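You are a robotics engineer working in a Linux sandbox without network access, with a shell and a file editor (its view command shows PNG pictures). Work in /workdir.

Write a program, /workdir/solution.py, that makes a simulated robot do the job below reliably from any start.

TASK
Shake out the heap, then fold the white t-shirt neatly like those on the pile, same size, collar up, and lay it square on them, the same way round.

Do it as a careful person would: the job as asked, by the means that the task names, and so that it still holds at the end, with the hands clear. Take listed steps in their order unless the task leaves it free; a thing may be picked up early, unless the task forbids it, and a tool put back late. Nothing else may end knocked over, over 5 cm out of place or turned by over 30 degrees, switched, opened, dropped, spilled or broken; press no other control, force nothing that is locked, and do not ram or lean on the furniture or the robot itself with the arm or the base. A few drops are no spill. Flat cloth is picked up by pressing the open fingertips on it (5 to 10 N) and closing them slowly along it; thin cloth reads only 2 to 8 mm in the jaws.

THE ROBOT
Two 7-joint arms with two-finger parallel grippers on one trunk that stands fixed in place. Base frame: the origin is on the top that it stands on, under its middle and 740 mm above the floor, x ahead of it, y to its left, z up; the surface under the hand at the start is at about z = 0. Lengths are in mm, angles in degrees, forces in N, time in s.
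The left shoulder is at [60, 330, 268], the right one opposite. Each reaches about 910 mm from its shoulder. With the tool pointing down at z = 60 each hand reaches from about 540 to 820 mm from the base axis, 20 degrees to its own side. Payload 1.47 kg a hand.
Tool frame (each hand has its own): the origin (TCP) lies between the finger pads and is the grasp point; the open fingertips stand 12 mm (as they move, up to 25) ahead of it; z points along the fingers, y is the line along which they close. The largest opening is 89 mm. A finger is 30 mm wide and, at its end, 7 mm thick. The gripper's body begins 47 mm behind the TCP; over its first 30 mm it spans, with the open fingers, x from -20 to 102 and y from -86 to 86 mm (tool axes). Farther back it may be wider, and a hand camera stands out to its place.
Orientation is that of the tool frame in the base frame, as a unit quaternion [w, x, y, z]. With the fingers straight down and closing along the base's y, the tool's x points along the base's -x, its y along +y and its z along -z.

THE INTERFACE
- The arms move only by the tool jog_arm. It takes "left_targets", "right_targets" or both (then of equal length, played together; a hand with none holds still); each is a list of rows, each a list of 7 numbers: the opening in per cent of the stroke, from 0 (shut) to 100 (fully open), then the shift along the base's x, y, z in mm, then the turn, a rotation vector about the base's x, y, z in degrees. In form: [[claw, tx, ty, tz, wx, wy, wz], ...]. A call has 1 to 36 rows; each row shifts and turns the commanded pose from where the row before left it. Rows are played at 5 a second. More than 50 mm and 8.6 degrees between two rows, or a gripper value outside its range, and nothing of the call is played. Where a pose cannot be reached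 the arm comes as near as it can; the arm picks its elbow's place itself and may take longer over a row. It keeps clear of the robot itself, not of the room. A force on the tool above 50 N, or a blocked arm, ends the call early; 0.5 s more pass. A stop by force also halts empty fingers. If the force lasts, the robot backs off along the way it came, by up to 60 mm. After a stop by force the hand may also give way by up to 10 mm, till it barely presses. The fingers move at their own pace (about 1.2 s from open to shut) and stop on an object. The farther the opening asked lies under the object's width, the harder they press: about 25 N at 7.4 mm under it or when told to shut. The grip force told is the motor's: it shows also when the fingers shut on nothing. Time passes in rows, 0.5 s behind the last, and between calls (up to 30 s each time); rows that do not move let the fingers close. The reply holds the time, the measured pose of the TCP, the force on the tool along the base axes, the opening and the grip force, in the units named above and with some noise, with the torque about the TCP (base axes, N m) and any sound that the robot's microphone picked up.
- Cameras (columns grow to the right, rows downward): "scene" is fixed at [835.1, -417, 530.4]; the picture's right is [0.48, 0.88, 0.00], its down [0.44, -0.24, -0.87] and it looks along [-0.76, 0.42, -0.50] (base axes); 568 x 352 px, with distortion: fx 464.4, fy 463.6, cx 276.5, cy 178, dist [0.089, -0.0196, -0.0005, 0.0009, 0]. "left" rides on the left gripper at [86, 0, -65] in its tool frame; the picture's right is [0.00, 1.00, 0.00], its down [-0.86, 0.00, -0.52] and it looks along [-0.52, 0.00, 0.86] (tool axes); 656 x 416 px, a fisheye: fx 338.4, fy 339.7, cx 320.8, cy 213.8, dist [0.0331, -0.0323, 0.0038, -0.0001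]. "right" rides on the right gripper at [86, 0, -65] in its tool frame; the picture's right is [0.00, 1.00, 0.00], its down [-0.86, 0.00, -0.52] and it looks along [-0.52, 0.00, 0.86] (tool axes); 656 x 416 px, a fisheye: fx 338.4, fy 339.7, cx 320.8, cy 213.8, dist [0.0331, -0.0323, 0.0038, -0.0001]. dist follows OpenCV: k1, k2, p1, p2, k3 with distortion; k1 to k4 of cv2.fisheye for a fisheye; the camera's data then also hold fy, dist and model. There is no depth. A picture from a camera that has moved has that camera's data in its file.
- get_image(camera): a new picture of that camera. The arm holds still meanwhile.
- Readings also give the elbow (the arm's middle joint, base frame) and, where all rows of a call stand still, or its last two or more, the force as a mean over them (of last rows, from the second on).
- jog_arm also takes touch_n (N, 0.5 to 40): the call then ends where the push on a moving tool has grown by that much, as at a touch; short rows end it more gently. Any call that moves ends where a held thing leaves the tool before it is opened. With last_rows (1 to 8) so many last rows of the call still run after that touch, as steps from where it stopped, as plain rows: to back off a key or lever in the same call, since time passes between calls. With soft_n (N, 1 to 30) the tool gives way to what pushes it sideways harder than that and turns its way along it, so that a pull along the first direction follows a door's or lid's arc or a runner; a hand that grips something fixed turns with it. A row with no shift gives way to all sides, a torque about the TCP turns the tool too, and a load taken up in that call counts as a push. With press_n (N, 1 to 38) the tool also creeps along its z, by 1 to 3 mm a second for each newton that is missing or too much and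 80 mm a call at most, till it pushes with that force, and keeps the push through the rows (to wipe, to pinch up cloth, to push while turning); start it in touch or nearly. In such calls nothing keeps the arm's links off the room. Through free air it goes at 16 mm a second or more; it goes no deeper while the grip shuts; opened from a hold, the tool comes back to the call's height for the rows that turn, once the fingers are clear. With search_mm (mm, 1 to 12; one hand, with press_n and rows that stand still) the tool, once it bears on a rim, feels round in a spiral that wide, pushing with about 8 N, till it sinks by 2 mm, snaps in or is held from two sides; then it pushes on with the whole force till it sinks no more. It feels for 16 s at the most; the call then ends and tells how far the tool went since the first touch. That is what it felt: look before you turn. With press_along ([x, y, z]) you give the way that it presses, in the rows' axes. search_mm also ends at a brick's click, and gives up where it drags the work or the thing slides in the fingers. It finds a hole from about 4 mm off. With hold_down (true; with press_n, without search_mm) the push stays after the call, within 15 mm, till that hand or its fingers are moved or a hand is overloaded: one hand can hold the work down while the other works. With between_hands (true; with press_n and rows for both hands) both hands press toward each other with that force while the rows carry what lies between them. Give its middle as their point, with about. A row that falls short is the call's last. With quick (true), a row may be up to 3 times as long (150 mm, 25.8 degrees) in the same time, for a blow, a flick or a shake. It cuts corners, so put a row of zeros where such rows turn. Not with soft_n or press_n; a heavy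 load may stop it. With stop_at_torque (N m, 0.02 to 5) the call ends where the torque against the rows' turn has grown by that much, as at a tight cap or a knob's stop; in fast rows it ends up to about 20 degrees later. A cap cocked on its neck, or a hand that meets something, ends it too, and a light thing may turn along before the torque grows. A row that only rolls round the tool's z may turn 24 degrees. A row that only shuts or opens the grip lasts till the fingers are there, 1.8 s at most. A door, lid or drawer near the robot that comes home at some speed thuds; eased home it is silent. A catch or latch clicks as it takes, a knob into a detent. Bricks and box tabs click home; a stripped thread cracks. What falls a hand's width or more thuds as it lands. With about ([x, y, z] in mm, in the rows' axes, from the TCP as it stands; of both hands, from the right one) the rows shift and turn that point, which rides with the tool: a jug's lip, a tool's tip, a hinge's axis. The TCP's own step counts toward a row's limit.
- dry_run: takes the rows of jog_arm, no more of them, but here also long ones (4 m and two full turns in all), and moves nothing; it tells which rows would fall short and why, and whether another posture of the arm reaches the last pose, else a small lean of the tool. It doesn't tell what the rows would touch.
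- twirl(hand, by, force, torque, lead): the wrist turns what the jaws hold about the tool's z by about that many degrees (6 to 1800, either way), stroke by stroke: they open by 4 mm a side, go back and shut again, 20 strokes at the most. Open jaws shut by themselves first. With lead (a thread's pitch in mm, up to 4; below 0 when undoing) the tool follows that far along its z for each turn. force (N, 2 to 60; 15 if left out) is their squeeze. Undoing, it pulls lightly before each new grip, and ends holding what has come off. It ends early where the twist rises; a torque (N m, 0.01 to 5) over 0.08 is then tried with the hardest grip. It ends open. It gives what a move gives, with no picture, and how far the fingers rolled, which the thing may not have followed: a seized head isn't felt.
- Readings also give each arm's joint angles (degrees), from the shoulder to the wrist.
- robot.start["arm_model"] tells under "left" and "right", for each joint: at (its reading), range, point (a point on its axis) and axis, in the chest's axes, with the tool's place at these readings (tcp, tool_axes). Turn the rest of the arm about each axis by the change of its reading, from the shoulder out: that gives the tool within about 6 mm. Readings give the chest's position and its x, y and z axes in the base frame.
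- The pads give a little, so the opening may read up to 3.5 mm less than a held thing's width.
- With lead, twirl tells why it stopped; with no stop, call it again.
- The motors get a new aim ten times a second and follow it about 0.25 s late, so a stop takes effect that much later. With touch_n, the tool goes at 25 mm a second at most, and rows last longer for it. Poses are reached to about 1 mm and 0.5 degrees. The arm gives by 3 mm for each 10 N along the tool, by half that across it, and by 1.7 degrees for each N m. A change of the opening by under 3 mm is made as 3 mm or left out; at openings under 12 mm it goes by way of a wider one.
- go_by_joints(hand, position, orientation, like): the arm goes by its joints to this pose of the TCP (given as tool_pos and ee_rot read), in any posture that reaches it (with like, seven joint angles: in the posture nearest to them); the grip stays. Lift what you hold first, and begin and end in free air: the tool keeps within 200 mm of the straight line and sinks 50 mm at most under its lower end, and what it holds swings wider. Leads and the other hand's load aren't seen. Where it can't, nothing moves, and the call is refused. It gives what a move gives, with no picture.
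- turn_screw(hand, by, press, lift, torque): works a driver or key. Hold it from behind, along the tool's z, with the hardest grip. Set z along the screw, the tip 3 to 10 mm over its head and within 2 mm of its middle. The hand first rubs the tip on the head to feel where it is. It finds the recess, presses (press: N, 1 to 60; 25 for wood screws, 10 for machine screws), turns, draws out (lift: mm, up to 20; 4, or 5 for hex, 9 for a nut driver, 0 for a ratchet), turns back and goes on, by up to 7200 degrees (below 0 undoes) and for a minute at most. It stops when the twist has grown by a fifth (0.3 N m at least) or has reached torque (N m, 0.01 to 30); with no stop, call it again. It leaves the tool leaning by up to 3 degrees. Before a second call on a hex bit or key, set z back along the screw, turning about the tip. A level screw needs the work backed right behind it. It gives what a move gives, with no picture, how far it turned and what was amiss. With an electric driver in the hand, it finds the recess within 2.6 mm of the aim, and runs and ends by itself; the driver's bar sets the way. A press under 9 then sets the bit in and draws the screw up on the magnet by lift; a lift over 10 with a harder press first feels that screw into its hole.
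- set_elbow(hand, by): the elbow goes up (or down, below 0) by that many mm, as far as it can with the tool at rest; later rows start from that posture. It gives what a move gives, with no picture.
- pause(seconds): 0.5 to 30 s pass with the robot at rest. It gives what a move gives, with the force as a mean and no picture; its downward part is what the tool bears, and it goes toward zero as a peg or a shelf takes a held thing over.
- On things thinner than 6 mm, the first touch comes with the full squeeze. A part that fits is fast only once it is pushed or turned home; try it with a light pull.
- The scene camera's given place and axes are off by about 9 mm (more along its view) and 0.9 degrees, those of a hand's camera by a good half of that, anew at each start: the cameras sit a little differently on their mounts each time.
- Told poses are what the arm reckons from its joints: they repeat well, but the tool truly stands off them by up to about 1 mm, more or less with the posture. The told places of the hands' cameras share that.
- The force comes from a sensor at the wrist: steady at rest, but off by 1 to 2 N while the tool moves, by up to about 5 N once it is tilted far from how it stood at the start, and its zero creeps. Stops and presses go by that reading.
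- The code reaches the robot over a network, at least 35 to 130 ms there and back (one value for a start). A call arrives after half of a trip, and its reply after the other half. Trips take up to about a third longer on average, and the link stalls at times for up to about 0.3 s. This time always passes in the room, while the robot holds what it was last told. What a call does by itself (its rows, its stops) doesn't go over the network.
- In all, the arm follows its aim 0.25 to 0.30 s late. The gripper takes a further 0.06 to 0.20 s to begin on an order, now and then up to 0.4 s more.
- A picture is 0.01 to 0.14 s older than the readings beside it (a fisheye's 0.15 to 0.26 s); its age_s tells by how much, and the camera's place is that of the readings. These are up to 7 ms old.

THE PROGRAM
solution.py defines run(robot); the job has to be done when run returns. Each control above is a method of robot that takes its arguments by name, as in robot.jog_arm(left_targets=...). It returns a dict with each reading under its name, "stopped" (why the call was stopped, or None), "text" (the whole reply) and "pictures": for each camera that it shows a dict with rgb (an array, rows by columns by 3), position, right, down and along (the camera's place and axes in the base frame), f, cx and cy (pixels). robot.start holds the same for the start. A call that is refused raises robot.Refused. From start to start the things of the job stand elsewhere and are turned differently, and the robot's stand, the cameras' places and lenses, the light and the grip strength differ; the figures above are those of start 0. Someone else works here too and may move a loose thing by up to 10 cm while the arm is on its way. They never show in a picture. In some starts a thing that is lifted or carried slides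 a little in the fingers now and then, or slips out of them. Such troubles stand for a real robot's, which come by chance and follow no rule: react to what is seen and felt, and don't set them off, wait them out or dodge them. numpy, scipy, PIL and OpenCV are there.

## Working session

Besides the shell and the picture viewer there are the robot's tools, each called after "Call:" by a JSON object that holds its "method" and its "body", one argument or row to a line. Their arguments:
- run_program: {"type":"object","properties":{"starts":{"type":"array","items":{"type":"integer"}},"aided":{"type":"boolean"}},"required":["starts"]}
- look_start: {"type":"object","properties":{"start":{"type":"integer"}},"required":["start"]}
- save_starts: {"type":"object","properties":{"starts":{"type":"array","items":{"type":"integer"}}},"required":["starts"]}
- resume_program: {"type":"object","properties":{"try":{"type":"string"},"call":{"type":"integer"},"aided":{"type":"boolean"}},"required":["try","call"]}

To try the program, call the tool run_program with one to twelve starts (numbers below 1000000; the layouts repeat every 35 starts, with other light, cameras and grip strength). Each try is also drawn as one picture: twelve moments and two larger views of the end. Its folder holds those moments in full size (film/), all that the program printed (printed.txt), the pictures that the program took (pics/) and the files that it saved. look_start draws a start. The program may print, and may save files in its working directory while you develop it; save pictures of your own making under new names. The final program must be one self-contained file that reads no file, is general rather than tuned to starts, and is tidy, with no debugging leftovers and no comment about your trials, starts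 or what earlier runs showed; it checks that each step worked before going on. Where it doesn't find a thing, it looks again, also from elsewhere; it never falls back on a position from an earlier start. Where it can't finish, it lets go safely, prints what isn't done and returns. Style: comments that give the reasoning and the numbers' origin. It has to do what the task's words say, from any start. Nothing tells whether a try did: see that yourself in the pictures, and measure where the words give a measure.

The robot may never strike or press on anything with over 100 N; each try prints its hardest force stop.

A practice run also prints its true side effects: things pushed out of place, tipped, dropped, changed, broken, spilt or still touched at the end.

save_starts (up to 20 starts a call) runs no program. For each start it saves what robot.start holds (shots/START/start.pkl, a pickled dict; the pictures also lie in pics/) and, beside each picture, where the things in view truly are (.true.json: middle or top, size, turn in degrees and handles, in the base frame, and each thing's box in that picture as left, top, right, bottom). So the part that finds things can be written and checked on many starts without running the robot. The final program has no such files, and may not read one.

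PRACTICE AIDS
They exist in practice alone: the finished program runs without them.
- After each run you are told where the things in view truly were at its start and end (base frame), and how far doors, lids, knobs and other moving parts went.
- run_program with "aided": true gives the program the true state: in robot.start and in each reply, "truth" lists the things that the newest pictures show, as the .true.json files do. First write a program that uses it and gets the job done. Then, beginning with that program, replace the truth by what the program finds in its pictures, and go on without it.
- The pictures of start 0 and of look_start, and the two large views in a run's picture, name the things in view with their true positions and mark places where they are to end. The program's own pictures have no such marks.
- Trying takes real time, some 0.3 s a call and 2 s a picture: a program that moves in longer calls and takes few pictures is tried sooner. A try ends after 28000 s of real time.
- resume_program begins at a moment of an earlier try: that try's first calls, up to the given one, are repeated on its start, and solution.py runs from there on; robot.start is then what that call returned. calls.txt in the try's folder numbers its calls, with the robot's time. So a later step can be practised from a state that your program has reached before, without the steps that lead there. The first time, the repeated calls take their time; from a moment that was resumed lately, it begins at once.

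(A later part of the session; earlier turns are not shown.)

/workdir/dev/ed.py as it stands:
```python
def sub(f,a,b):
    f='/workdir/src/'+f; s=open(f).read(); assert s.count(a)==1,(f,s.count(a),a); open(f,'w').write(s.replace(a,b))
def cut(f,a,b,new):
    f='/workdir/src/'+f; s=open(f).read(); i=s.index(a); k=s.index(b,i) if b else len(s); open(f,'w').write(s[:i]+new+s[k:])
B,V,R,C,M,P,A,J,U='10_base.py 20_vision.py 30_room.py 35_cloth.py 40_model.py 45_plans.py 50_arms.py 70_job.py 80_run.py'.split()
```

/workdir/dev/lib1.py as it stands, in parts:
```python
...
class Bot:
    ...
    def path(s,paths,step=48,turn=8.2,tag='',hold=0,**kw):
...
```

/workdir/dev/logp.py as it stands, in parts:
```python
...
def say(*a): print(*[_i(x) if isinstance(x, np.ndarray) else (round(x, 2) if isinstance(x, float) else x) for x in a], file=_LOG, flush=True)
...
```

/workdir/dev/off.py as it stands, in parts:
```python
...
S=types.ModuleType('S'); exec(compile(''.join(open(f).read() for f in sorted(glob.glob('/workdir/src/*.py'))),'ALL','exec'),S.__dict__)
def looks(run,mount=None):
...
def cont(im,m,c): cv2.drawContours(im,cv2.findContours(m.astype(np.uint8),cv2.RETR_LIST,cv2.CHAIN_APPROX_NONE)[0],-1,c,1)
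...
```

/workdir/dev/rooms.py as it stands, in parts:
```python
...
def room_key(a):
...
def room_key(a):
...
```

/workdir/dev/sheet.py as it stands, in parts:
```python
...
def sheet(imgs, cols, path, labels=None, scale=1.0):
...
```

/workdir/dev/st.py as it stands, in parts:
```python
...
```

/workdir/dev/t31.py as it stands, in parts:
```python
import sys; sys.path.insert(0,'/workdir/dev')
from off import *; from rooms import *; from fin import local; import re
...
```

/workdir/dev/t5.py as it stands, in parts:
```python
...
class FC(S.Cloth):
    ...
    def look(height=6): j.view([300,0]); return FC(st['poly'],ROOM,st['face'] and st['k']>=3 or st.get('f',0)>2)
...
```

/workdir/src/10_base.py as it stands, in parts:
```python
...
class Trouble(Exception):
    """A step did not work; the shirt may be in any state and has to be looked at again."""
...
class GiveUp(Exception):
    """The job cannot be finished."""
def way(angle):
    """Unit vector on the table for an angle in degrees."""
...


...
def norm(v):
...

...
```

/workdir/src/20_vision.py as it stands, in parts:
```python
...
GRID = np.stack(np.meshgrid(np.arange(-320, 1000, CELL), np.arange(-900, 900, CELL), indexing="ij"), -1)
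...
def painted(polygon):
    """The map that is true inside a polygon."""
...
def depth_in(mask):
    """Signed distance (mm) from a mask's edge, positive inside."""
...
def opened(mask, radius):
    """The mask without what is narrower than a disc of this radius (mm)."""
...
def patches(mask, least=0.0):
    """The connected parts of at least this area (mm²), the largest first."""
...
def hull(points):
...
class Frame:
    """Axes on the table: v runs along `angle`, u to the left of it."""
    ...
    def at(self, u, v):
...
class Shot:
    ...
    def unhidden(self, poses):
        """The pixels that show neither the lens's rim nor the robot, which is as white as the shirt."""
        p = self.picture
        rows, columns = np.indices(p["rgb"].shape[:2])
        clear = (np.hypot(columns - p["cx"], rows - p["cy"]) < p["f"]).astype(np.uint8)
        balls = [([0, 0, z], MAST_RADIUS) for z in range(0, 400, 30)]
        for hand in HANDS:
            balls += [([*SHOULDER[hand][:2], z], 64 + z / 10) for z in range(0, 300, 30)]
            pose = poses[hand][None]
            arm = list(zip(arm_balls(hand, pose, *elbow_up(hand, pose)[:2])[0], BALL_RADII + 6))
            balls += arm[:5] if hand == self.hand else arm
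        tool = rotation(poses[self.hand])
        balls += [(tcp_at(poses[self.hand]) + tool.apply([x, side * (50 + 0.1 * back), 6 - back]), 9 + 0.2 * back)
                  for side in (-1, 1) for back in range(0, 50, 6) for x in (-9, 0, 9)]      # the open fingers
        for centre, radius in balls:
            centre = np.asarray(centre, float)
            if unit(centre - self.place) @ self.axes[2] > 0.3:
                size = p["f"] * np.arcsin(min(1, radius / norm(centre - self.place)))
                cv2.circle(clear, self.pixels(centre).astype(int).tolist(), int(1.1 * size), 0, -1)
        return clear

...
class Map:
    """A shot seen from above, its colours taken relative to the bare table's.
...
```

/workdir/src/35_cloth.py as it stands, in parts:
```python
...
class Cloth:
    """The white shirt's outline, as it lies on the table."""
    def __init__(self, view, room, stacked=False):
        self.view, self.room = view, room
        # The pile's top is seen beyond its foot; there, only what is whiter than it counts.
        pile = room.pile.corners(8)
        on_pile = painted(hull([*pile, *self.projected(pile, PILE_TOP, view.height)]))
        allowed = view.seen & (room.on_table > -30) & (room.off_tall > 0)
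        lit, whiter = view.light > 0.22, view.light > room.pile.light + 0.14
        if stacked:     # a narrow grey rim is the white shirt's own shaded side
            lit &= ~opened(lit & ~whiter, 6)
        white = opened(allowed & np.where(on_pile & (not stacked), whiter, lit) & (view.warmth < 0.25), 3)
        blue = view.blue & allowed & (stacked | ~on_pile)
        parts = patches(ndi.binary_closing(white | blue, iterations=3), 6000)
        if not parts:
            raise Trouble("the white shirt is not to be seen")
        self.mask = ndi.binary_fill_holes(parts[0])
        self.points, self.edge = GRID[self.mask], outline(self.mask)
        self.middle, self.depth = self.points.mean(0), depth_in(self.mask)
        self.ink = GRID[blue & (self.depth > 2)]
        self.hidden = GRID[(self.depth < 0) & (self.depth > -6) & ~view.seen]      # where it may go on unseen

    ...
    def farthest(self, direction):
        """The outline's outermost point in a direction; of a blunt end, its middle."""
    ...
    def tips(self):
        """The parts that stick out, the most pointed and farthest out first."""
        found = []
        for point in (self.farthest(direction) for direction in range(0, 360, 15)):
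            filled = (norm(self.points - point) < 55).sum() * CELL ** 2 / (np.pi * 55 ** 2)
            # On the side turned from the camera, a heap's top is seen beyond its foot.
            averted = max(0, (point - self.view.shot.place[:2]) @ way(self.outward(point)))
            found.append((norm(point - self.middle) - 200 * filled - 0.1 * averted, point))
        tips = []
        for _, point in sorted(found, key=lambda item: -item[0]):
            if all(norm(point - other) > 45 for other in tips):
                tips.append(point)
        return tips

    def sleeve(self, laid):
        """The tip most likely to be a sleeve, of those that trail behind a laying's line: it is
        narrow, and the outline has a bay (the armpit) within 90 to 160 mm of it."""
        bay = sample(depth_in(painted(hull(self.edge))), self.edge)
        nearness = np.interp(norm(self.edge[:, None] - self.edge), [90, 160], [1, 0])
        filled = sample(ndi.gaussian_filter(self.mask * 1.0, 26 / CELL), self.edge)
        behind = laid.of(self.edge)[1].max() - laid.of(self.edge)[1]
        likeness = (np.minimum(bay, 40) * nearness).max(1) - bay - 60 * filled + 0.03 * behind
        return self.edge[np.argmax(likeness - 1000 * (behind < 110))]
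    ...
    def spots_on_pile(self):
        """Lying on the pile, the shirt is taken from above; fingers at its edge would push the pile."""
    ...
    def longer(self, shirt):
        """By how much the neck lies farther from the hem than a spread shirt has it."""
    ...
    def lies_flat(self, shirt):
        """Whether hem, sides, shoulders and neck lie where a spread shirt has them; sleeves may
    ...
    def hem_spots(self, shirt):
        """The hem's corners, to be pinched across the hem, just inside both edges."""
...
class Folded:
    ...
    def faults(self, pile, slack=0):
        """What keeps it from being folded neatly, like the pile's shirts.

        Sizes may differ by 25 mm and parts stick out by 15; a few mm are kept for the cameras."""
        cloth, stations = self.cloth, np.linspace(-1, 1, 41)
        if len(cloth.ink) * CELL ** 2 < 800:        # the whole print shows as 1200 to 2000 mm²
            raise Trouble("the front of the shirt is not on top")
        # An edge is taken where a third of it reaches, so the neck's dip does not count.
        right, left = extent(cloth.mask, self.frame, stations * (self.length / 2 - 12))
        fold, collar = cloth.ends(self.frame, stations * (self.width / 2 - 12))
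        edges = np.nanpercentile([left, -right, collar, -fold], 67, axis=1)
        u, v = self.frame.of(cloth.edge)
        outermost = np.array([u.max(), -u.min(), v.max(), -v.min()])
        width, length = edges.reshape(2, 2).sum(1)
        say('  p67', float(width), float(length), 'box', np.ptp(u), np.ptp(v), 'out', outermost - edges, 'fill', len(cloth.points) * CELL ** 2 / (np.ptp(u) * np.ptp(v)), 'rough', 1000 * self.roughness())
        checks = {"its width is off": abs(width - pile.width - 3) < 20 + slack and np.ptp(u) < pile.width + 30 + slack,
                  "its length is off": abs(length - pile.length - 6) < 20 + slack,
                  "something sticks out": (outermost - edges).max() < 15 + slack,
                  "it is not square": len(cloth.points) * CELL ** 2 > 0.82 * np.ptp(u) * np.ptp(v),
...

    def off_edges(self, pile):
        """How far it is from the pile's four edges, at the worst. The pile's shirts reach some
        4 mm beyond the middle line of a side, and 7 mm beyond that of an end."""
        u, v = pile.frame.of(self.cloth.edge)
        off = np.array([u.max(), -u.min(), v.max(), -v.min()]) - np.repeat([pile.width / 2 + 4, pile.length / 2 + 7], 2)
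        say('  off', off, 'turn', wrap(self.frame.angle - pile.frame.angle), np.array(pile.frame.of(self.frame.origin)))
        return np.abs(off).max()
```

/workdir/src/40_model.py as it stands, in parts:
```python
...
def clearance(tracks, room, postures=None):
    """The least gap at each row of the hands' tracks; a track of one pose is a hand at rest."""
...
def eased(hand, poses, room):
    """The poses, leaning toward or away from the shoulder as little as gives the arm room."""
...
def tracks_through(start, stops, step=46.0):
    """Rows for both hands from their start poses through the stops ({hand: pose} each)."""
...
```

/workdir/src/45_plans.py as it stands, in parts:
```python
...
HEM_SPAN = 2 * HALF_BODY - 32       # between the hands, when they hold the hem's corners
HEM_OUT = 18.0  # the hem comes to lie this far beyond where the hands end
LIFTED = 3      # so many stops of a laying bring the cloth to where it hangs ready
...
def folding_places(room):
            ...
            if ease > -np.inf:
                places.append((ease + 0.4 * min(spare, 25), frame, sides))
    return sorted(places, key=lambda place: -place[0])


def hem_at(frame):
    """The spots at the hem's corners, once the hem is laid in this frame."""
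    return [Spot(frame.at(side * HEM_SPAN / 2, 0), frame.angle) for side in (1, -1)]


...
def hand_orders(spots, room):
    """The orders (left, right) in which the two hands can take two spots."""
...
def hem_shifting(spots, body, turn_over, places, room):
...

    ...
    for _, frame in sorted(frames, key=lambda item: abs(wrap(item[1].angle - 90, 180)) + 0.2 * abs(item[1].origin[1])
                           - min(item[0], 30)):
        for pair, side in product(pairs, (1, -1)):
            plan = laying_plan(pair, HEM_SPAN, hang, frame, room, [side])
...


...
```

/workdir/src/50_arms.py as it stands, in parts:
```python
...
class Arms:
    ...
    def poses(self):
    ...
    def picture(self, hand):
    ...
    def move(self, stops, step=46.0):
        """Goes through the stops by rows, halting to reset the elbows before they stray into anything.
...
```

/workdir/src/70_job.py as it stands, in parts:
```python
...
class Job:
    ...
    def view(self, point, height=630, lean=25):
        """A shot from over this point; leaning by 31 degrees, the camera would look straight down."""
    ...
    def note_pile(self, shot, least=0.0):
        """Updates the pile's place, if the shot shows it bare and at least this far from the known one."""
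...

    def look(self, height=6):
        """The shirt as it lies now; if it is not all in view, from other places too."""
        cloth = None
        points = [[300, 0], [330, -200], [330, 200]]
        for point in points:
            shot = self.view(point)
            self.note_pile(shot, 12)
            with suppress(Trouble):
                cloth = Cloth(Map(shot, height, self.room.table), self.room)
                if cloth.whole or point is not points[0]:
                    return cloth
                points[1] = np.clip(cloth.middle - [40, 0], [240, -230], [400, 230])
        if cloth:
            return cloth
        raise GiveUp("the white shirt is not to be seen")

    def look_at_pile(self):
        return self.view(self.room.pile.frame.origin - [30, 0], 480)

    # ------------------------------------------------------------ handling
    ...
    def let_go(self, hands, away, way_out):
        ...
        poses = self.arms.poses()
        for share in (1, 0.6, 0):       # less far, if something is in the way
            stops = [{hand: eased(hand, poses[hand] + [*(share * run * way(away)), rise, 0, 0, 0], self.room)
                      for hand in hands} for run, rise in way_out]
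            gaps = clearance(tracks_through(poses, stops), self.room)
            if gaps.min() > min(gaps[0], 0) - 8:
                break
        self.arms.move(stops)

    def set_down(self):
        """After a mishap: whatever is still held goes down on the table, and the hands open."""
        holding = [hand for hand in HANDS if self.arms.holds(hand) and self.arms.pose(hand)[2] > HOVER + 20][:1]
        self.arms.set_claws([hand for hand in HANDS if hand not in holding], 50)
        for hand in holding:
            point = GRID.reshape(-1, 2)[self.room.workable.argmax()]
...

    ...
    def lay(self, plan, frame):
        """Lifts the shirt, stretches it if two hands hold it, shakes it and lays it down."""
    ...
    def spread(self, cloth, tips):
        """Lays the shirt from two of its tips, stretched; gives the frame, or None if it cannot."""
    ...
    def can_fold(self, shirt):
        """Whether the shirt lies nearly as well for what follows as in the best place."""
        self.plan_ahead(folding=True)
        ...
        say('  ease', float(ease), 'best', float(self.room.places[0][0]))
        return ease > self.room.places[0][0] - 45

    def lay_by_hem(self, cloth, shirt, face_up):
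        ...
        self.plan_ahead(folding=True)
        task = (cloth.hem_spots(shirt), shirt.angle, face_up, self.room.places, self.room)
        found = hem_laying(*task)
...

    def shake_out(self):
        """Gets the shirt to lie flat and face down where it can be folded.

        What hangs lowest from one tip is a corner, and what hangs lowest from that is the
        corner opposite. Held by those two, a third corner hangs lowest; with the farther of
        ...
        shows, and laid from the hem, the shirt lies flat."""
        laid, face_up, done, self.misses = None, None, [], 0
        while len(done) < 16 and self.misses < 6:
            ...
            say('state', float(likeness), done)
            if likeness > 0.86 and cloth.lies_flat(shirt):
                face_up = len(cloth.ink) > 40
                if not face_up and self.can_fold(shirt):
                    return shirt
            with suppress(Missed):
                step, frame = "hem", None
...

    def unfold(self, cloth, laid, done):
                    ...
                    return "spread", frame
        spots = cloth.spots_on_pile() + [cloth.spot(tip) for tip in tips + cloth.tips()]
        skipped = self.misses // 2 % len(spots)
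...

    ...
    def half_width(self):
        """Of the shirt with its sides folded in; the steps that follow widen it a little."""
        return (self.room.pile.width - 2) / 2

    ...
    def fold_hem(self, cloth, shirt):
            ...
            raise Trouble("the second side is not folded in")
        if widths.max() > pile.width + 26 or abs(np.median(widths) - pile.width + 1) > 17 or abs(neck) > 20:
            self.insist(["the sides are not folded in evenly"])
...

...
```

View /workdir/out/a.png

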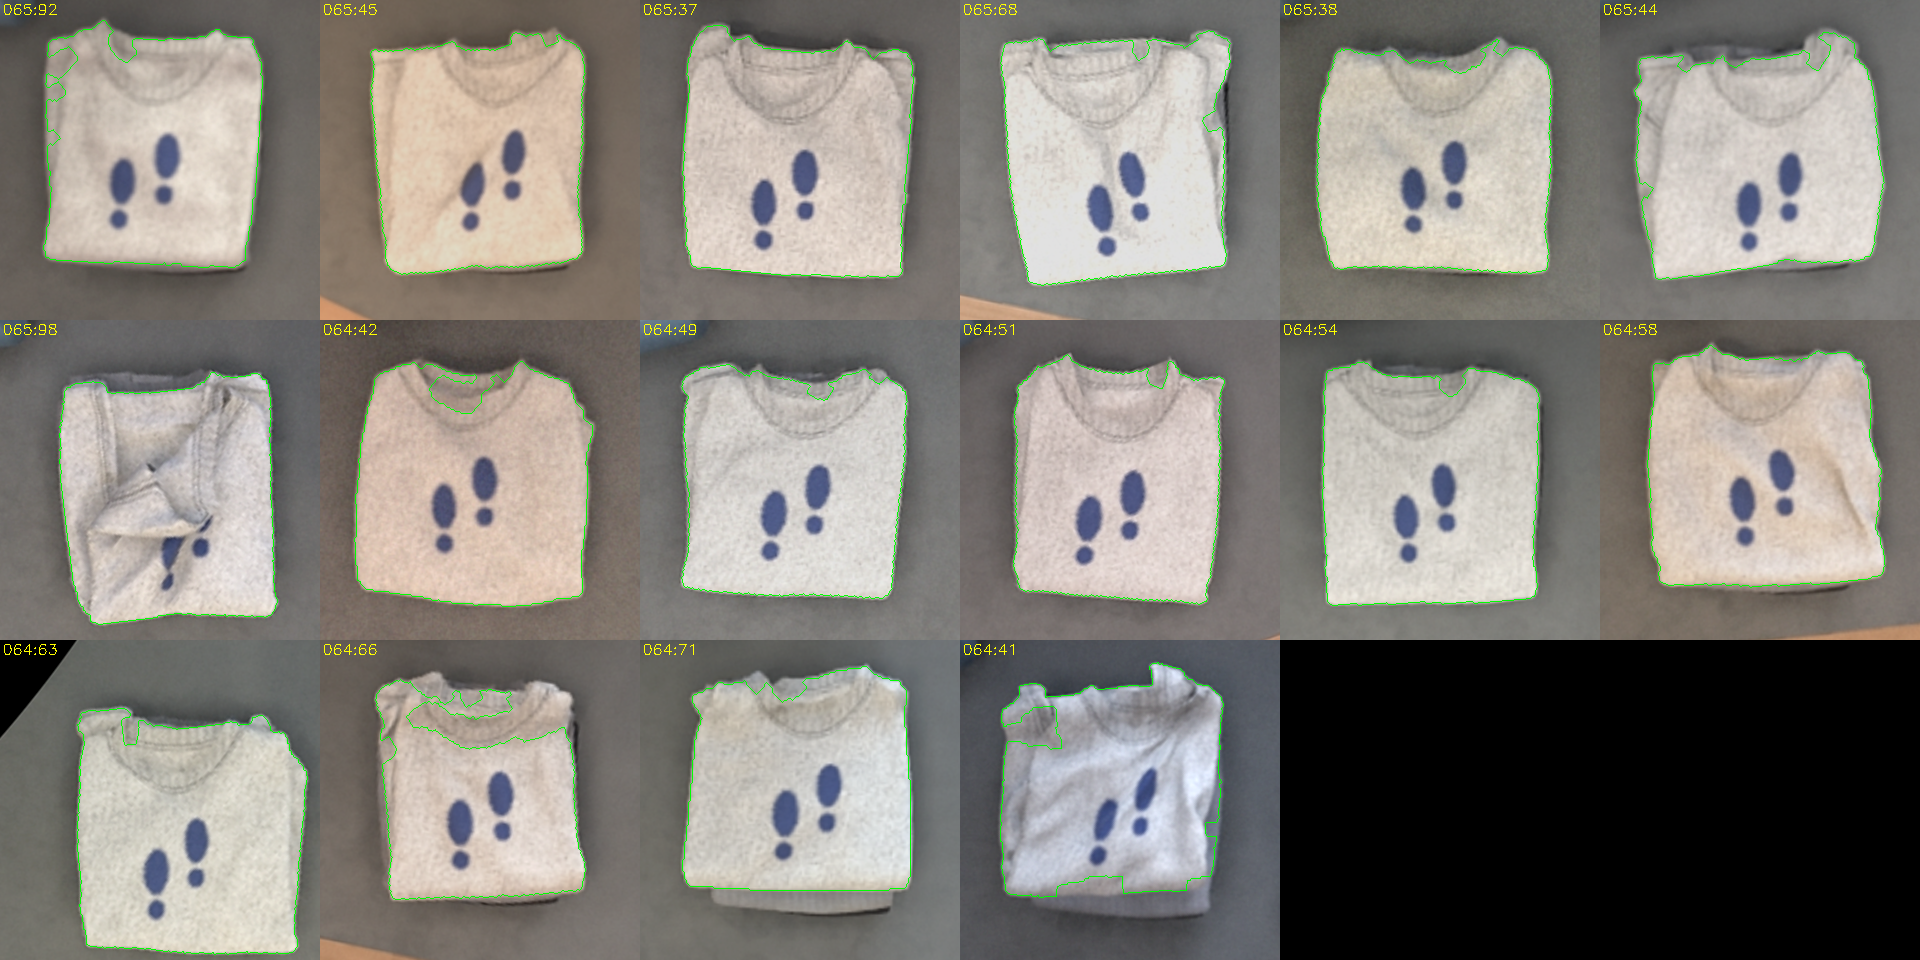

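```bash
cd /workdir; export OMP_NUM_THREADS=1 OPENBLAS_NUM_THREADS=1; cat > /tmp/e2.py <<'E'
import sys; sys.path.insert(0,'/workdir/dev')
from ed import *
cut(C,'''        allowed = view.seen & (room.on_table''','''        self.points, self.edge = GRID[self.mask]''','''        on_pile |= stacked
        allowed = view.seen & (room.on_table > -30) & (room.off_tall > 0)
        lit = allowed & (view.light > 0.22) & (view.warmth < 0.25)
        white = opened(lit & ((view.light > room.pile.light + 0.14) | ~on_pile), 3)
        blue = view.blue & allowed & (stacked | ~on_pile)
        parts = patches(ndi.binary_closing(white | blue, iterations=3), 6000)
        if not parts:
            raise Trouble("the white shirt is not to be seen")
        if stacked:     # its shaded rim is as dark as the grey shirt, which shows as wider strips
            lit &= ~opened(lit & ~painted(hull(GRID[parts[0]])), 6)
            parts = patches(opened(lit, 3) | parts[0])
        self.mask = ndi.binary_fill_holes(parts[0])
''')
sub(C,'''abs(width - pile.width - 3) < 20 + slack and np.ptp(u) < pile.width + 30 + slack,''','''abs(width - pile.width - 6) < 20 + slack and np.ptp(u) < pile.width + 32 + slack,''')
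sub(C,'''abs(length - pile.length - 6) < 20 + slack''','''abs(length - pile.length - 9) < 20 + slack''')
sub(C,'''        Sizes may differ by 25 mm and parts stick out by 15; a few mm are kept for the cameras."""''','''        Sizes may differ by 25 mm, of which 5 are kept for errors; they count from the middle
        between the pile's median edges and its bulges. Parts may stick out by 15 mm."""''')
sub(C,'''        """How far it is from the pile's four edges, at the worst. The pile's shirts reach some
        4 mm beyond the middle line of a side, and 7 mm beyond that of an end."""''','''        """How far it is from the pile's four edges, at the worst. The pile's shirts bulge some
        5 mm beyond their median edges, and the collar's tips 11."""''')
sub(C,'''np.repeat([pile.width / 2 + 4, pile.length / 2 + 7], 2)''','''np.repeat([pile.width, pile.length], 2) / 2 - [5, 5, 11, 5]''')

# --- look
cut(J,'''    def look(self, height=6):''','''    def look_at_pile''','''    def look(self, height=6):
        """The shirt as it lies now; if it is not all in view, from other places too."""
        found, points = [], [[300, 0], [330, -200], [330, 200]]
        for count in range(3):
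            with suppress(Trouble):
                shot = self.view(points[count])
                self.note_pile(shot, 12)
                cloth = Cloth(Map(shot, height, self.room.table), self.room)
                if len(cloth.hidden) < 20:      # 15 mm of its outline
                    return cloth
                found.append(cloth)
                # Halfway toward what is hidden, then right over it.
                aims = np.linspace(cloth.middle, cloth.hidden.mean(0), 3) - [40, 0]
                points[count + 1:] = np.clip(aims, [240, -230], [400, 230])[count + 1:]
        if not found:
            raise GiveUp("the white shirt is not to be seen")
        return min(found, key=lambda cloth: len(cloth.hidden))

''')
# --- let_go
cut(J,'''        for share in (1, 0.6, 0):       # less far''','''    def set_down''','''        for share in (1, 0.6, 0):       # less far, if something is in the way
            stops = [{hand: poses[hand] + [*(share * run * way(away)), rise, 0, 0, 0] for hand in hands}
                     for run, rise in way_out]
            stops[-1] = {hand: eased(hand, pose, self.room) for hand, pose in stops[-1].items()}
            gaps = clearance(tracks_through(poses, stops), self.room)
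            if gaps.min() > min(gaps[0], 0) - 8:
                break
        try:
            self.arms.move(stops)
        except Trouble:                 # the cloth is laid all the same
            self.arms.rise(hands)

''')
sub(J,'''        return ease > self.room.places[0][0] - 45''','''        return ease > min(self.room.places[0][0] - 20, -30)''')
sub(J,'''        """Whether the shirt lies nearly as well for what follows as in the best place."""''','''        """Whether the shirt lies well enough for what follows, or nearly as well as it can."""''')
cut(J,'''        task = (cloth.hem_spots(shirt)''','''    def shake_out''','''        spots, places = cloth.hem_spots(shirt), self.room.places
        good = [place for place in places if place[0] > places[0][0] - 15]
        say('hem', shirt.origin, shirt.angle, 'face_up', face_up, 'ink', len(cloth.ink), len(good), len(places))
        for choice, planner in product((good, places[len(good):]), (hem_laying, hem_shifting)):
            found = choice and planner(spots, shirt.angle, face_up, choice, self.room)
            if found:
                plan, frame, turns = found
                say('  by', planner.__name__, choice is good, 'turns', turns)
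                return self.lay(plan, frame), None if face_up is None else face_up != turns
        return None, None

''')
sub(J,'''            if likeness > 0.86 and cloth.lies_flat(shirt):
                face_up = len(cloth.ink) > 40
                if not face_up and self.can_fold(shirt):
                    return shirt
''','''            if likeness > 0.86 and cloth.longer(shirt) > -40:       # nothing is folded over the print
                face_up = len(cloth.ink) > 40
                if cloth.lies_flat(shirt) and not face_up and self.can_fold(shirt):
                    return shirt
''')
cut(J,'''        What hangs lowest from one tip is a corner''','''        laid, face_up, done''','''        What hangs lowest from one tip is a corner. Stretched between two tips, the shirt shows
        a sleeve, and stretched from that, the other one. Laid from both sleeves, it shows its
        hem, and laid from the hem, it lies flat."""
''')
cut(J,'''        tips = []
        if laid:''','''        spots = cloth.spots_on_pile()''','''        tips = []
        if laid:
            drawn = done[-1] == "draw"
            tips.append(cloth.farthest(laid.angle + 180) if drawn else cloth.sleeve(laid))
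            ends = [cloth.farthest(laid.angle + turn) for turn in ((0,) if drawn else (70, -70))]
            other = max(ends, key=lambda end: norm(end - tips[0]))
            say('  tips', float(norm(tips[0] - other)))
            # Drawn out to less than 400 mm, the shirt still clings together.
            loose = not drawn or norm(tips[0] - other) > 400 or done[-2:] == ["draw"] * 2
            if loose and "draw" in done[-8:] and done[-5:] != ["spread"] * 5 and self.misses < 2:
                frame = self.spread(cloth, [tips[0], other])
                if frame:
                    return "spread", frame
''')
sub(J,'''        return (self.room.pile.width - 2) / 2''','''        return (self.room.pile.width - 6) / 2''')
sub(J,'''if widths.max() > pile.width + 26 or abs(np.median(widths) - pile.width + 1) > 17 or abs(neck) > 20:''','''if widths.max() > pile.width + 20 or abs(np.median(widths) - pile.width + 7) > 17 or abs(neck) > 20:''')
# --- places
sub(P,'HEM_OUT = 18.0  #','HEM_OUT = 24.0  #')
sub(P,'''                places.append((ease + 0.4 * min(spare, 25), frame, sides))''','''                # The hem may come to lie 15 mm farther out, and have to be taken up again there.
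                cramped = not hand_orders(hem_at(frame, HEM_OUT + 15), room)
                places.append((ease + 0.4 * min(spare, 25) - 20 * cramped, frame, sides))''')
sub(P,'''def hem_at(frame):''','''def hem_at(frame, out=HEM_OUT / 2):''')
sub(P,'''frame.at(side * HEM_SPAN / 2, 0), frame.angle) for side''','''frame.at(side * HEM_SPAN / 2, out), frame.angle) for side''')
sub(P,'''                           - min(item[0], 30)):
        for pair, side in product(pairs, (1, -1)):''','''                           - min(item[0], 30))[:60]:
        for pair, side in product(pairs, (1, -1)):''')
E
python3 /tmp/e2.py; grep -n "whole" src/*.py; python3 dev/t31.py | cut -c1-200; cat dev/t5.py; cat dev/t24.py | head -50
```

```text
src/35_cloth.py:216:        if len(cloth.ink) * CELL ** 2 < 800:        # the whole print shows as 1200 to 2000 mm²
src/70_job.py:379:        # Closing the fingers draws the whole shirt toward them, by 7 mm at the sleeve and 16 at the hem.
src/70_job.py:471:        """The whole job, from any state of the shirt; gives what is still amiss."""
065:92   p67 211 232 box 216 242 out [5, 1, 10, 1] fill 0.91 rough 24   off [11, -4, 18, -9] turn -2.80 [7, 11] []
065:45   p67 208 228 box 215 239 out [3, 4, 8, 3] fill 0.90 rough 13   off [5, 0, 7, -2] turn 1 [1, 3] []
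065:37   p67 224 231 box 227 247 out [2, 1, 14, 2] fill 0.91 rough 14   off [12, 7, 12, 0] turn -3.03 [4, -1] []
065:68   p67 216 236 box 230 247 out [1, 13, 8, 3] fill 0.89 rough 22   off [13, 4, 6, 8] turn 4 [5, 1] []
065:38   p67 232 218 box 235 235 out [1, 1, 15, 3] fill 0.89 rough 17   off [18, 5, -1, -4] turn -1.66 [6, -2] ['its width is off']
065:44   p67 241 218 box 247 238 out [3, 3, 15, 5] fill 0.86 rough 19   off [19, 17, 5, 1] turn 3 [1, -2] ['its width is off']
065:98   off [-4, 12, -15, 27] turn 4 [-8, -23] the front of the shirt is not on top
064:42   p67 230 233 box 233 246 out [1, 2, 12, 2] fill 0.89 rough 14   off [20, 6, -4, 9] turn -4.26 [8, -8] ['its width is off']
064:49   p67 218 225 box 226 231 out [5, 3, 5, 1] fill 0.91 rough 11   off [13, 1, -7, 1] turn -1.37 [7, -5] []
064:51   p67 204 232 box 210 247 out [2, 4, 12, 3] fill 0.89 rough 12   off [2, -1, 4, 8] turn -1.06 [3, -2] []
064:54   p67 215 233 box 217 244 out [1, 1, 9, 2] fill 0.93 rough 13   off [13, -7, -5, 7] turn -0.80 [10, -9] []
064:58   p67 230 231 box 234 243 out [1, 3, 11, 1] fill 0.91 rough 31   off [7, 19, 12, -10] turn 2 [-2, 9] ['its width is off']
064:63   p67 225 231 box 232 243 out [4, 3, 10, 2] fill 0.90 rough 14   off [-22, 42, -30, 37] turn -2.24 [-30, -38] []
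064:66   p67 191 178 box 198 184 out [3, 3, 5, 1] fill 0.91 rough 19   off [-4, 1, -42, -16] turn 5 [-1, -9] ['its length is off']
064:71   p67 223 216 box 228 228 out [4, 1, 10, 1] fill 0.90 rough 14   off [11, 4, 11, -28] turn -1.74 [0, 17] []
064:41   p67 216 213 box 222 238 out [4, 2, 23, 2] fill 0.85 rough 63   off [15, -3, 16, -19] turn -1.92 [10, 9] ['something sticks out', 'it is not smooth']
# whole job offline with an idealised shirt: tests the planners
import sys,time,traceback; sys.path.insert(0,'dev')
from fake import *
from rooms import room_key as room_of
verbose='-v' in sys.argv
if not verbose: S.say=lambda *a:0
class FC(S.Cloth):
    def __init__(s,poly,room,ink):
        s.room=room; s.mask=S.painted(poly); s.points,s.edge=S.GRID[s.mask],S.outline(s.mask); s.middle=s.points.mean(0); s.depth=S.depth_in(s.mask); s.ink=np.zeros((300*ink,2)); s.whole=True
        s.view=types.SimpleNamespace(height=6,shot=types.SimpleNamespace(place=np.array([380,0,720.])))
def sym(h): h=np.array(h,float); return np.vstack([h,h[::-1]*[-1,1]])
def trial(s,seed):
    rng=np.random.default_rng(seed); r=Fake((glob.glob(f'runs/015_start{s}')+glob.glob(f'runs/03[67]_start{s}'))[0]); j=S.Job(r); j.room=j.arms.room=r.room=ROOM; pass
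    j.eye=min(S.HANDS,key=lambda h:S.norm(ROOM.pile.frame.origin-S.SHOULDER[h][:2])); st={}; log=[]; ROOM.shunned=[]
    c=np.array(r.L[0]['truth']['white']['centre'][:2]); a=np.arange(0,360,40)+rng.uniform(0,40); st['poly']=c+S.way(a)*rng.uniform(70,115,len(a))[:,None]; st['k']=0; st['face']=rng.random()<.5
    j.note_pile=lambda *a:0; j.square_up=lambda:(j.look_at_pile(),[])[1]; j.shot=lambda h:0
    def look(height=6): j.view([300,0]); return FC(st['poly'],ROOM,st['face'] and st['k']>=3 or st.get('f',0)>2)
    j.look=look; lay=j.lay; to=j.handle
    def lay2(plan,F,opening=50):
        lay(plan,F); hang=plan.stops[2]['left' if 'left' in plan.start else 'right'][2]-60; G=S.Frame(F.origin+rng.normal(0,6,2),F.angle+180+rng.normal(0,2)); m=rng.choice([-1,1])
        if len(plan.start)==1: P=np.array([[0,-10],[60,120],[70,400],[0,520],[-80,350],[-60,100]]); st['k']=1; log.append('D')
        elif hang==370 and st['k']==1: P=np.array([[270,-5],[m*90+30,300],[m*90-30,300],[-270,-5]]); st['k']=2; log.append('X')
        elif hang==370: P=sym([[240,0],[230,40],[176,70],[170,340]]); st['k']=3; log.append('S'); st['body']=F.angle
        else:
            pair=[S.Spot(plan.start[h][:2],0) for h in S.HANDS]; side=np.sign(F.of(plan.stops[-1]['left'][:2])[0]); st['face']^=bool(side!=S.same_face_side(pair,st['body'])); st['body']=G.angle
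            SH=S.SHIRT.copy(); SH[[2,3,8,9],0]*=np.repeat(rng.uniform(.85,1.13,2),2); st['SH']=SH; P=SH if hang>400 else sym([[176,0],[176,260],[150,330]]); log.append(f"{'H' if hang>400 else 'h'}{F.angle:.0f}"); st['G']=G; st['f']=0
        st['poly']=G.at(*P.T); return F
    PK=sym([[103,-120],[103,112],[55,122],[40,120]]); N=lambda F,d=8,a=3:S.Frame(F.origin+rng.normal(0,d,2),F.angle+rng.normal(0,a))
    def to2(plan,opening,*a):
        to(plan,opening,*a); st['f']+=1; k=st['f']; log.append(('fffRCCCCCC'[k-1])+'%d'%plan.worth+'s'*bool(plan.swing)); P=st['SH'].copy(); P[:,0]=np.clip(P[:,0],-100 if k>1 else -300,100)
        st['poly']=st['G'].at(*P.T); st['ink']=None
        if k>2:
            end,prev=(np.mean([p[:2] for p in plan.stops[i].values()],0) for i in (-1,-3)); d=S.angle_of(end-prev)
            F=N(S.Frame(st['G'].at(0,365),st['G'].angle) if k==3 else S.Frame(end-95*S.way(d),d+180) if k==4 else S.Frame(end-60*S.way(d),d))
            st['poly']=F.at(*PK.T); st['ink']=F.at(0,-55) if k>3 else None
    def look2(height=6):
        c=look(height); c.ink=np.zeros((0,2)) if st.get('f',0) else c.ink
        if st.get('ink') is not None: c.ink=np.tile(st['ink'],(300,1))
        return c
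    j.look=look2; j.arms.force=lambda h:np.array([0,0,7.])
    j.lay=lay2; j.handle=to2; t=time.time()
    try: j.attempt(); log.append('OK')
    except (S.Trouble,S.GiveUp) as e: log.append(repr(e)+'@'+'<'.join([f.name for f in traceback.extract_tb(e.__traceback__)][::-1][:5]))
    print(s,seed,' '.join(log),f'| sim {r.t:.0f} cpu {time.time()-t:.0f} seats {r.seats} trips {r.trips} worst {r.worst:.0f}',flush=True)
PL={}
for a in sys.argv[1:]:
    if a=='-v': continue
    s,*seeds=map(int,a.split(':')); ROOM=room_of(s)
    for seed in seeds or (0,1): trial(s,seed)
import sys; sys.path.insert(0,'/workdir/dev')
from rooms import *
for a in sys.argv[1:]:
    room=room_key(a); hang=370
    for span in (540,480,420):
        fr=S.layings([(span/2-15,0),(15-span/2,0),(150,20-hang),(-150,20-hang)],S.oblong(160,30,hang),S.curtain(hang),room)
        print(a,span,len(fr),[(round(s),f.origin.astype(int).tolist(),int(f.angle)) for s,f in fr[:7]])/workdir/dev/t31.py:10: RuntimeWarning: invalid value encountered in cast
  l=L[last]; out=[]; S.say=lambda *a:out.append(' '.join(str(np.round(x).astype(int).tolist()) if isinstance(x,np.ndarray) else (f'{x:.2f}' if x<1 else f'{x:.0f}') if isinstance(x,float) else str(x) for x in a))
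```

```bash
cd /workdir; export OMP_NUM_THREADS=1 OPENBLAS_NUM_THREADS=1; cat > /tmp/e3.py <<'E'
import sys; sys.path.insert(0,'/workdir/dev')
from ed import *
sub(C,'''            lit &= ~opened(lit & ~painted(hull(GRID[parts[0]])), 6)''','''            lit &= ~opened(lit & ~painted(hull(GRID[white & (depth_in(parts[0]) > -50)])), 6)''')
E
python3 /tmp/e3.py; python3 dev/t31.py 2>/dev/null | cut -c1-200 | grep "064:66\|064:71\|065:92"
cat > dev/t32.py <<'E'
import sys; sys.path.insert(0,'/workdir/dev')
from st import *; from rooms import *
ok=[]
for d in D:
    if d['kind']=='s' and d['like']<.86:
        c=cloth(d); p=c.sleeve(S.Frame(*d['laid'])); dd=S.norm(d['own'][:,:2]-p); ok.append(dd[2:4].min()<70)
print(len(ok),np.mean(ok))
ims=[]
for key,ns in (('065:40',(112,114)),('065:92',(107,)),('065:37',(188,)),('065:76',(97,)),('065:62',(51,))):
    k,s=key.split(':'); L={l['n']:l for l in looks(f'/workdir/runs/{k}_start{s}')}; R=room_key(key)
    for n in ns:
        sh=L[n]['shot']; im=sh.picture['rgb'][:,:,::-1].copy(); cont(im,sh.clear>0,(0,0,255)); ims.append(im)
        c=S.Cloth(S.Map(sh,6,R.table),R); print(key,n,len(c.hidden),c.middle.round(),c.hidden.mean(0).round() if len(c.hidden) else '')
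sheet(ims,3,'/workdir/out/a.png')
E
python3 dev/t32.py
```

```text
065:92   p67 214 231 box 217 245 out [1, 2, 13, 2] fill 0.91 rough 24   off [11, -4, 18, -9] turn -1.16 [8, 10] []
064:66   p67 191 220 box 198 231 out [3, 4, 9, 2] fill 0.89 rough 21   off [0, 1, 7, -16] turn 5 [1, 7] []
064:71   p67 223 216 box 228 228 out [4, 1, 10, 1] fill 0.90 rough 14   off [11, 4, 11, -28] turn -1.74 [0, 17] []
83 0.8433734939759037
065:40 112 68 [324.  25.] [ 141. -190.]
065:40 114 88 [325.  26.] [ 141. -173.]
065:92 107 0 [368.  92.] 
065:37 188 0 [381.  16.] 
065:76 97 0 [349.  17.] 
065:62 51 0 [ 410. -120.] 
```

View /workdir/out/a.png

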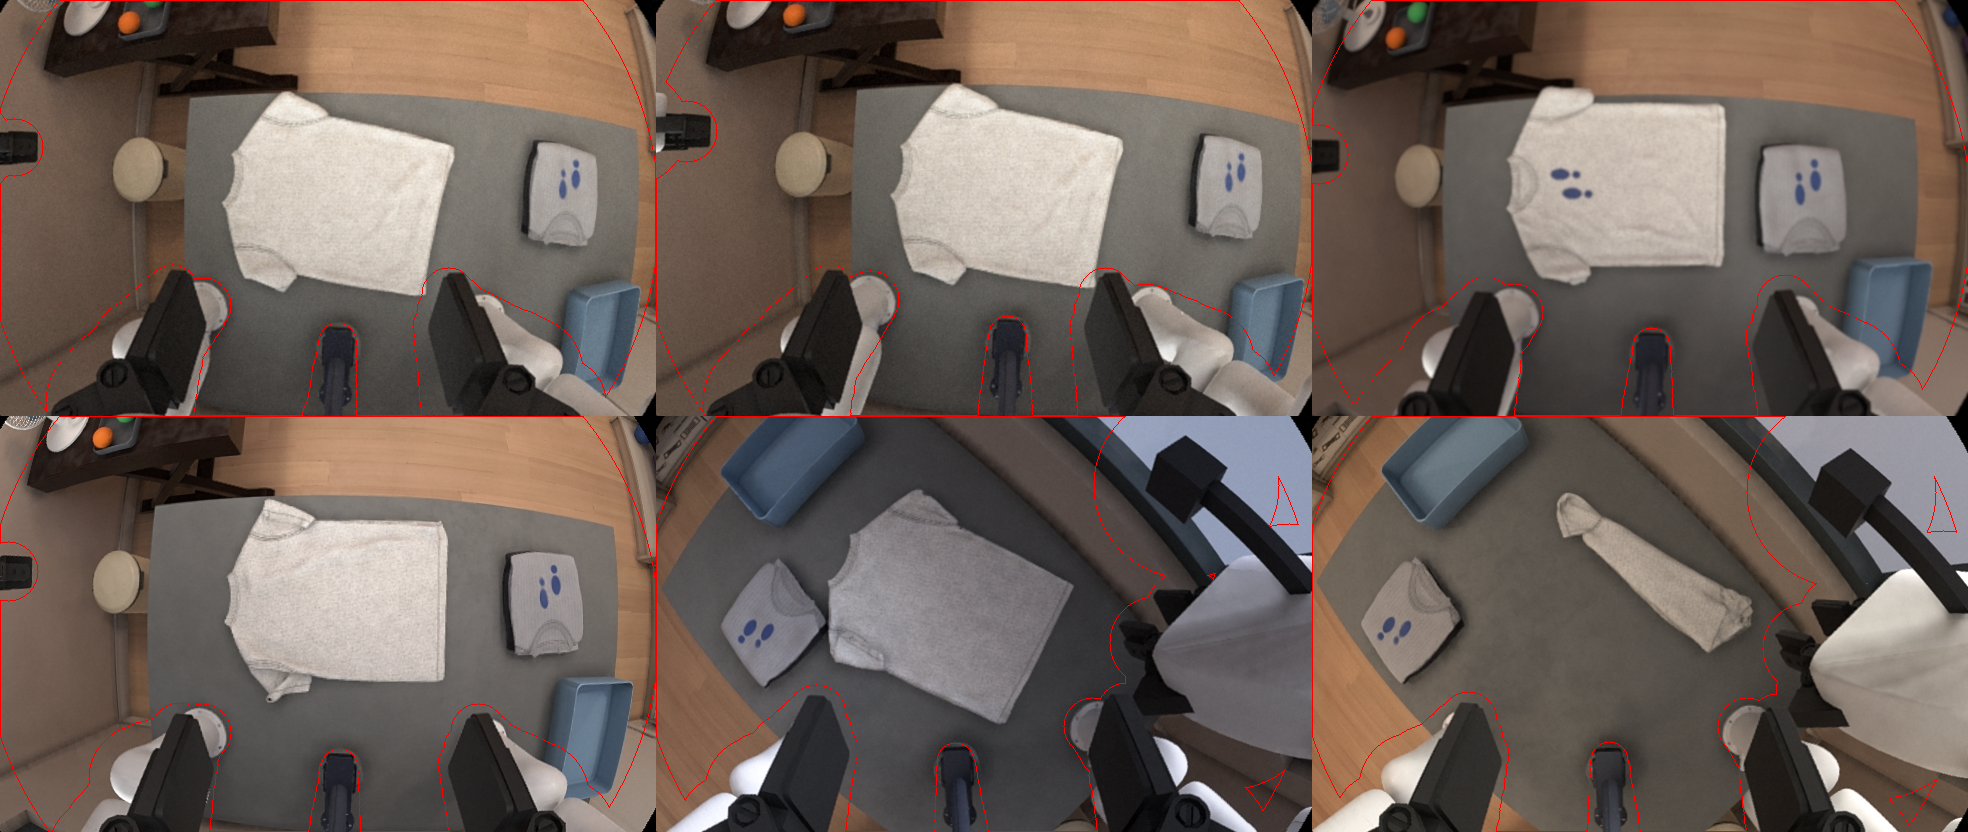

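```bash
cd /workdir; export OMP_NUM_THREADS=1 OPENBLAS_NUM_THREADS=1; cat > /tmp/e3.py <<'E'
import sys; sys.path.insert(0,'/workdir/dev')
from ed import *
sub(V,'''side * (50 + 0.1 * back), 6 - back]), 9 + 0.2 * back)''','''side * (51 + 0.18 * back), 7 - back]), 7.5 + 0.2 * back)''')
E
python3 /tmp/e3.py; python3 dev/t32.py
sed -i 's/s.whole=True/s.hidden=[]/' dev/t5.py
sed -i "s/st\['ink'\],(300,1)/st['ink'],(300,1)/" dev/t5.py
cat >> dev/t5.py <<'E'
E
sed -i 's/^def sym(h)/S.Folded.roughness=lambda s:0\ndef sym(h)/' dev/t5.py
(timeout 550 python3 dev/t5.py 22:0 6:0 33:0 27:1 4:0 > /tmp/a.txt 2>&1 &) ; timeout 550 python3 dev/t5.py 28:0 15:0 9:1 30:0 5:0 2>&1; sleep 5; cat /tmp/a.txt
```

```text
83 0.8433734939759037
065:40 112 1 [324.  25.] [ 130. -198.]
065:40 114 60 [324.  25.] [ 135. -183.]
065:92 107 0 [368.  92.] 
065:37 188 0 [381.  16.] 
065:76 97 0 [349.  17.] 
065:62 51 0 [ 410. -120.] 
   tightJ go_by_joints<travel<hold_eye -11 ['-11 l:mast:wr@1/15'] [ 69. -10.  18. 150.   5.  28.  42.] [ 72.  -7.  -0.  64. -27. 107.  60.]
28 0 D X S H20 H230 f-72 f7 f5 R-24 C-24 C-6 OK | sim 292 cpu 126 seats 6 trips 56 worst -11
15 0 D X S H260 H260 f-5 f14 f0 R7 C7 OK | sim 273 cpu 79 seats 6 trips 46 worst -4
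9 1 D X S H250 H120 f13 f8 f8 R-7 C-6 OK | sim 262 cpu 103 seats 10 trips 44 worst 2
   tightJ go_by_joints<travel<hold_eye -9 ['-9 l:mast:wr@1/15'] [ 73. -10.  14. 150.   4.  28.  44.] [ 72.  -7.  -0.  64. -27. 107.  60.]
30 0 D X S H230 h270 H230 f-37 f-21 f2 R-24 C-24 C-5 OK | sim 336 cpu 123 seats 9 trips 62 worst -9
5 0 D X S H100 f11 f-7 f7 R-5 C-6 OK | sim 237 cpu 80 seats 7 trips 39 worst -3
22 0 D X S H270 f-4 f12 f-3 R7 C8 OK | sim 233 cpu 45 seats 6 trips 39 worst 2
6 0 D X S H20 H240 H20 f2 f-13 f-8 R-1 C-1 OK | sim 324 cpu 110 seats 10 trips 58 worst -2
33 0 D X S H250 H240 f10 f13 f10 R-26 C-32s OK | sim 272 cpu 109 seats 10 trips 45 worst -3
27 1 D X S S H230 H20 f-1 f-10 f-15 R-13 C-10 OK | sim 334 cpu 148 seats 8 trips 61 worst -7
4 0 D X S H270 f-7 f18 f-2 R-25 C-30s OK | sim 234 cpu 102 seats 5 trips 39 worst 1
```

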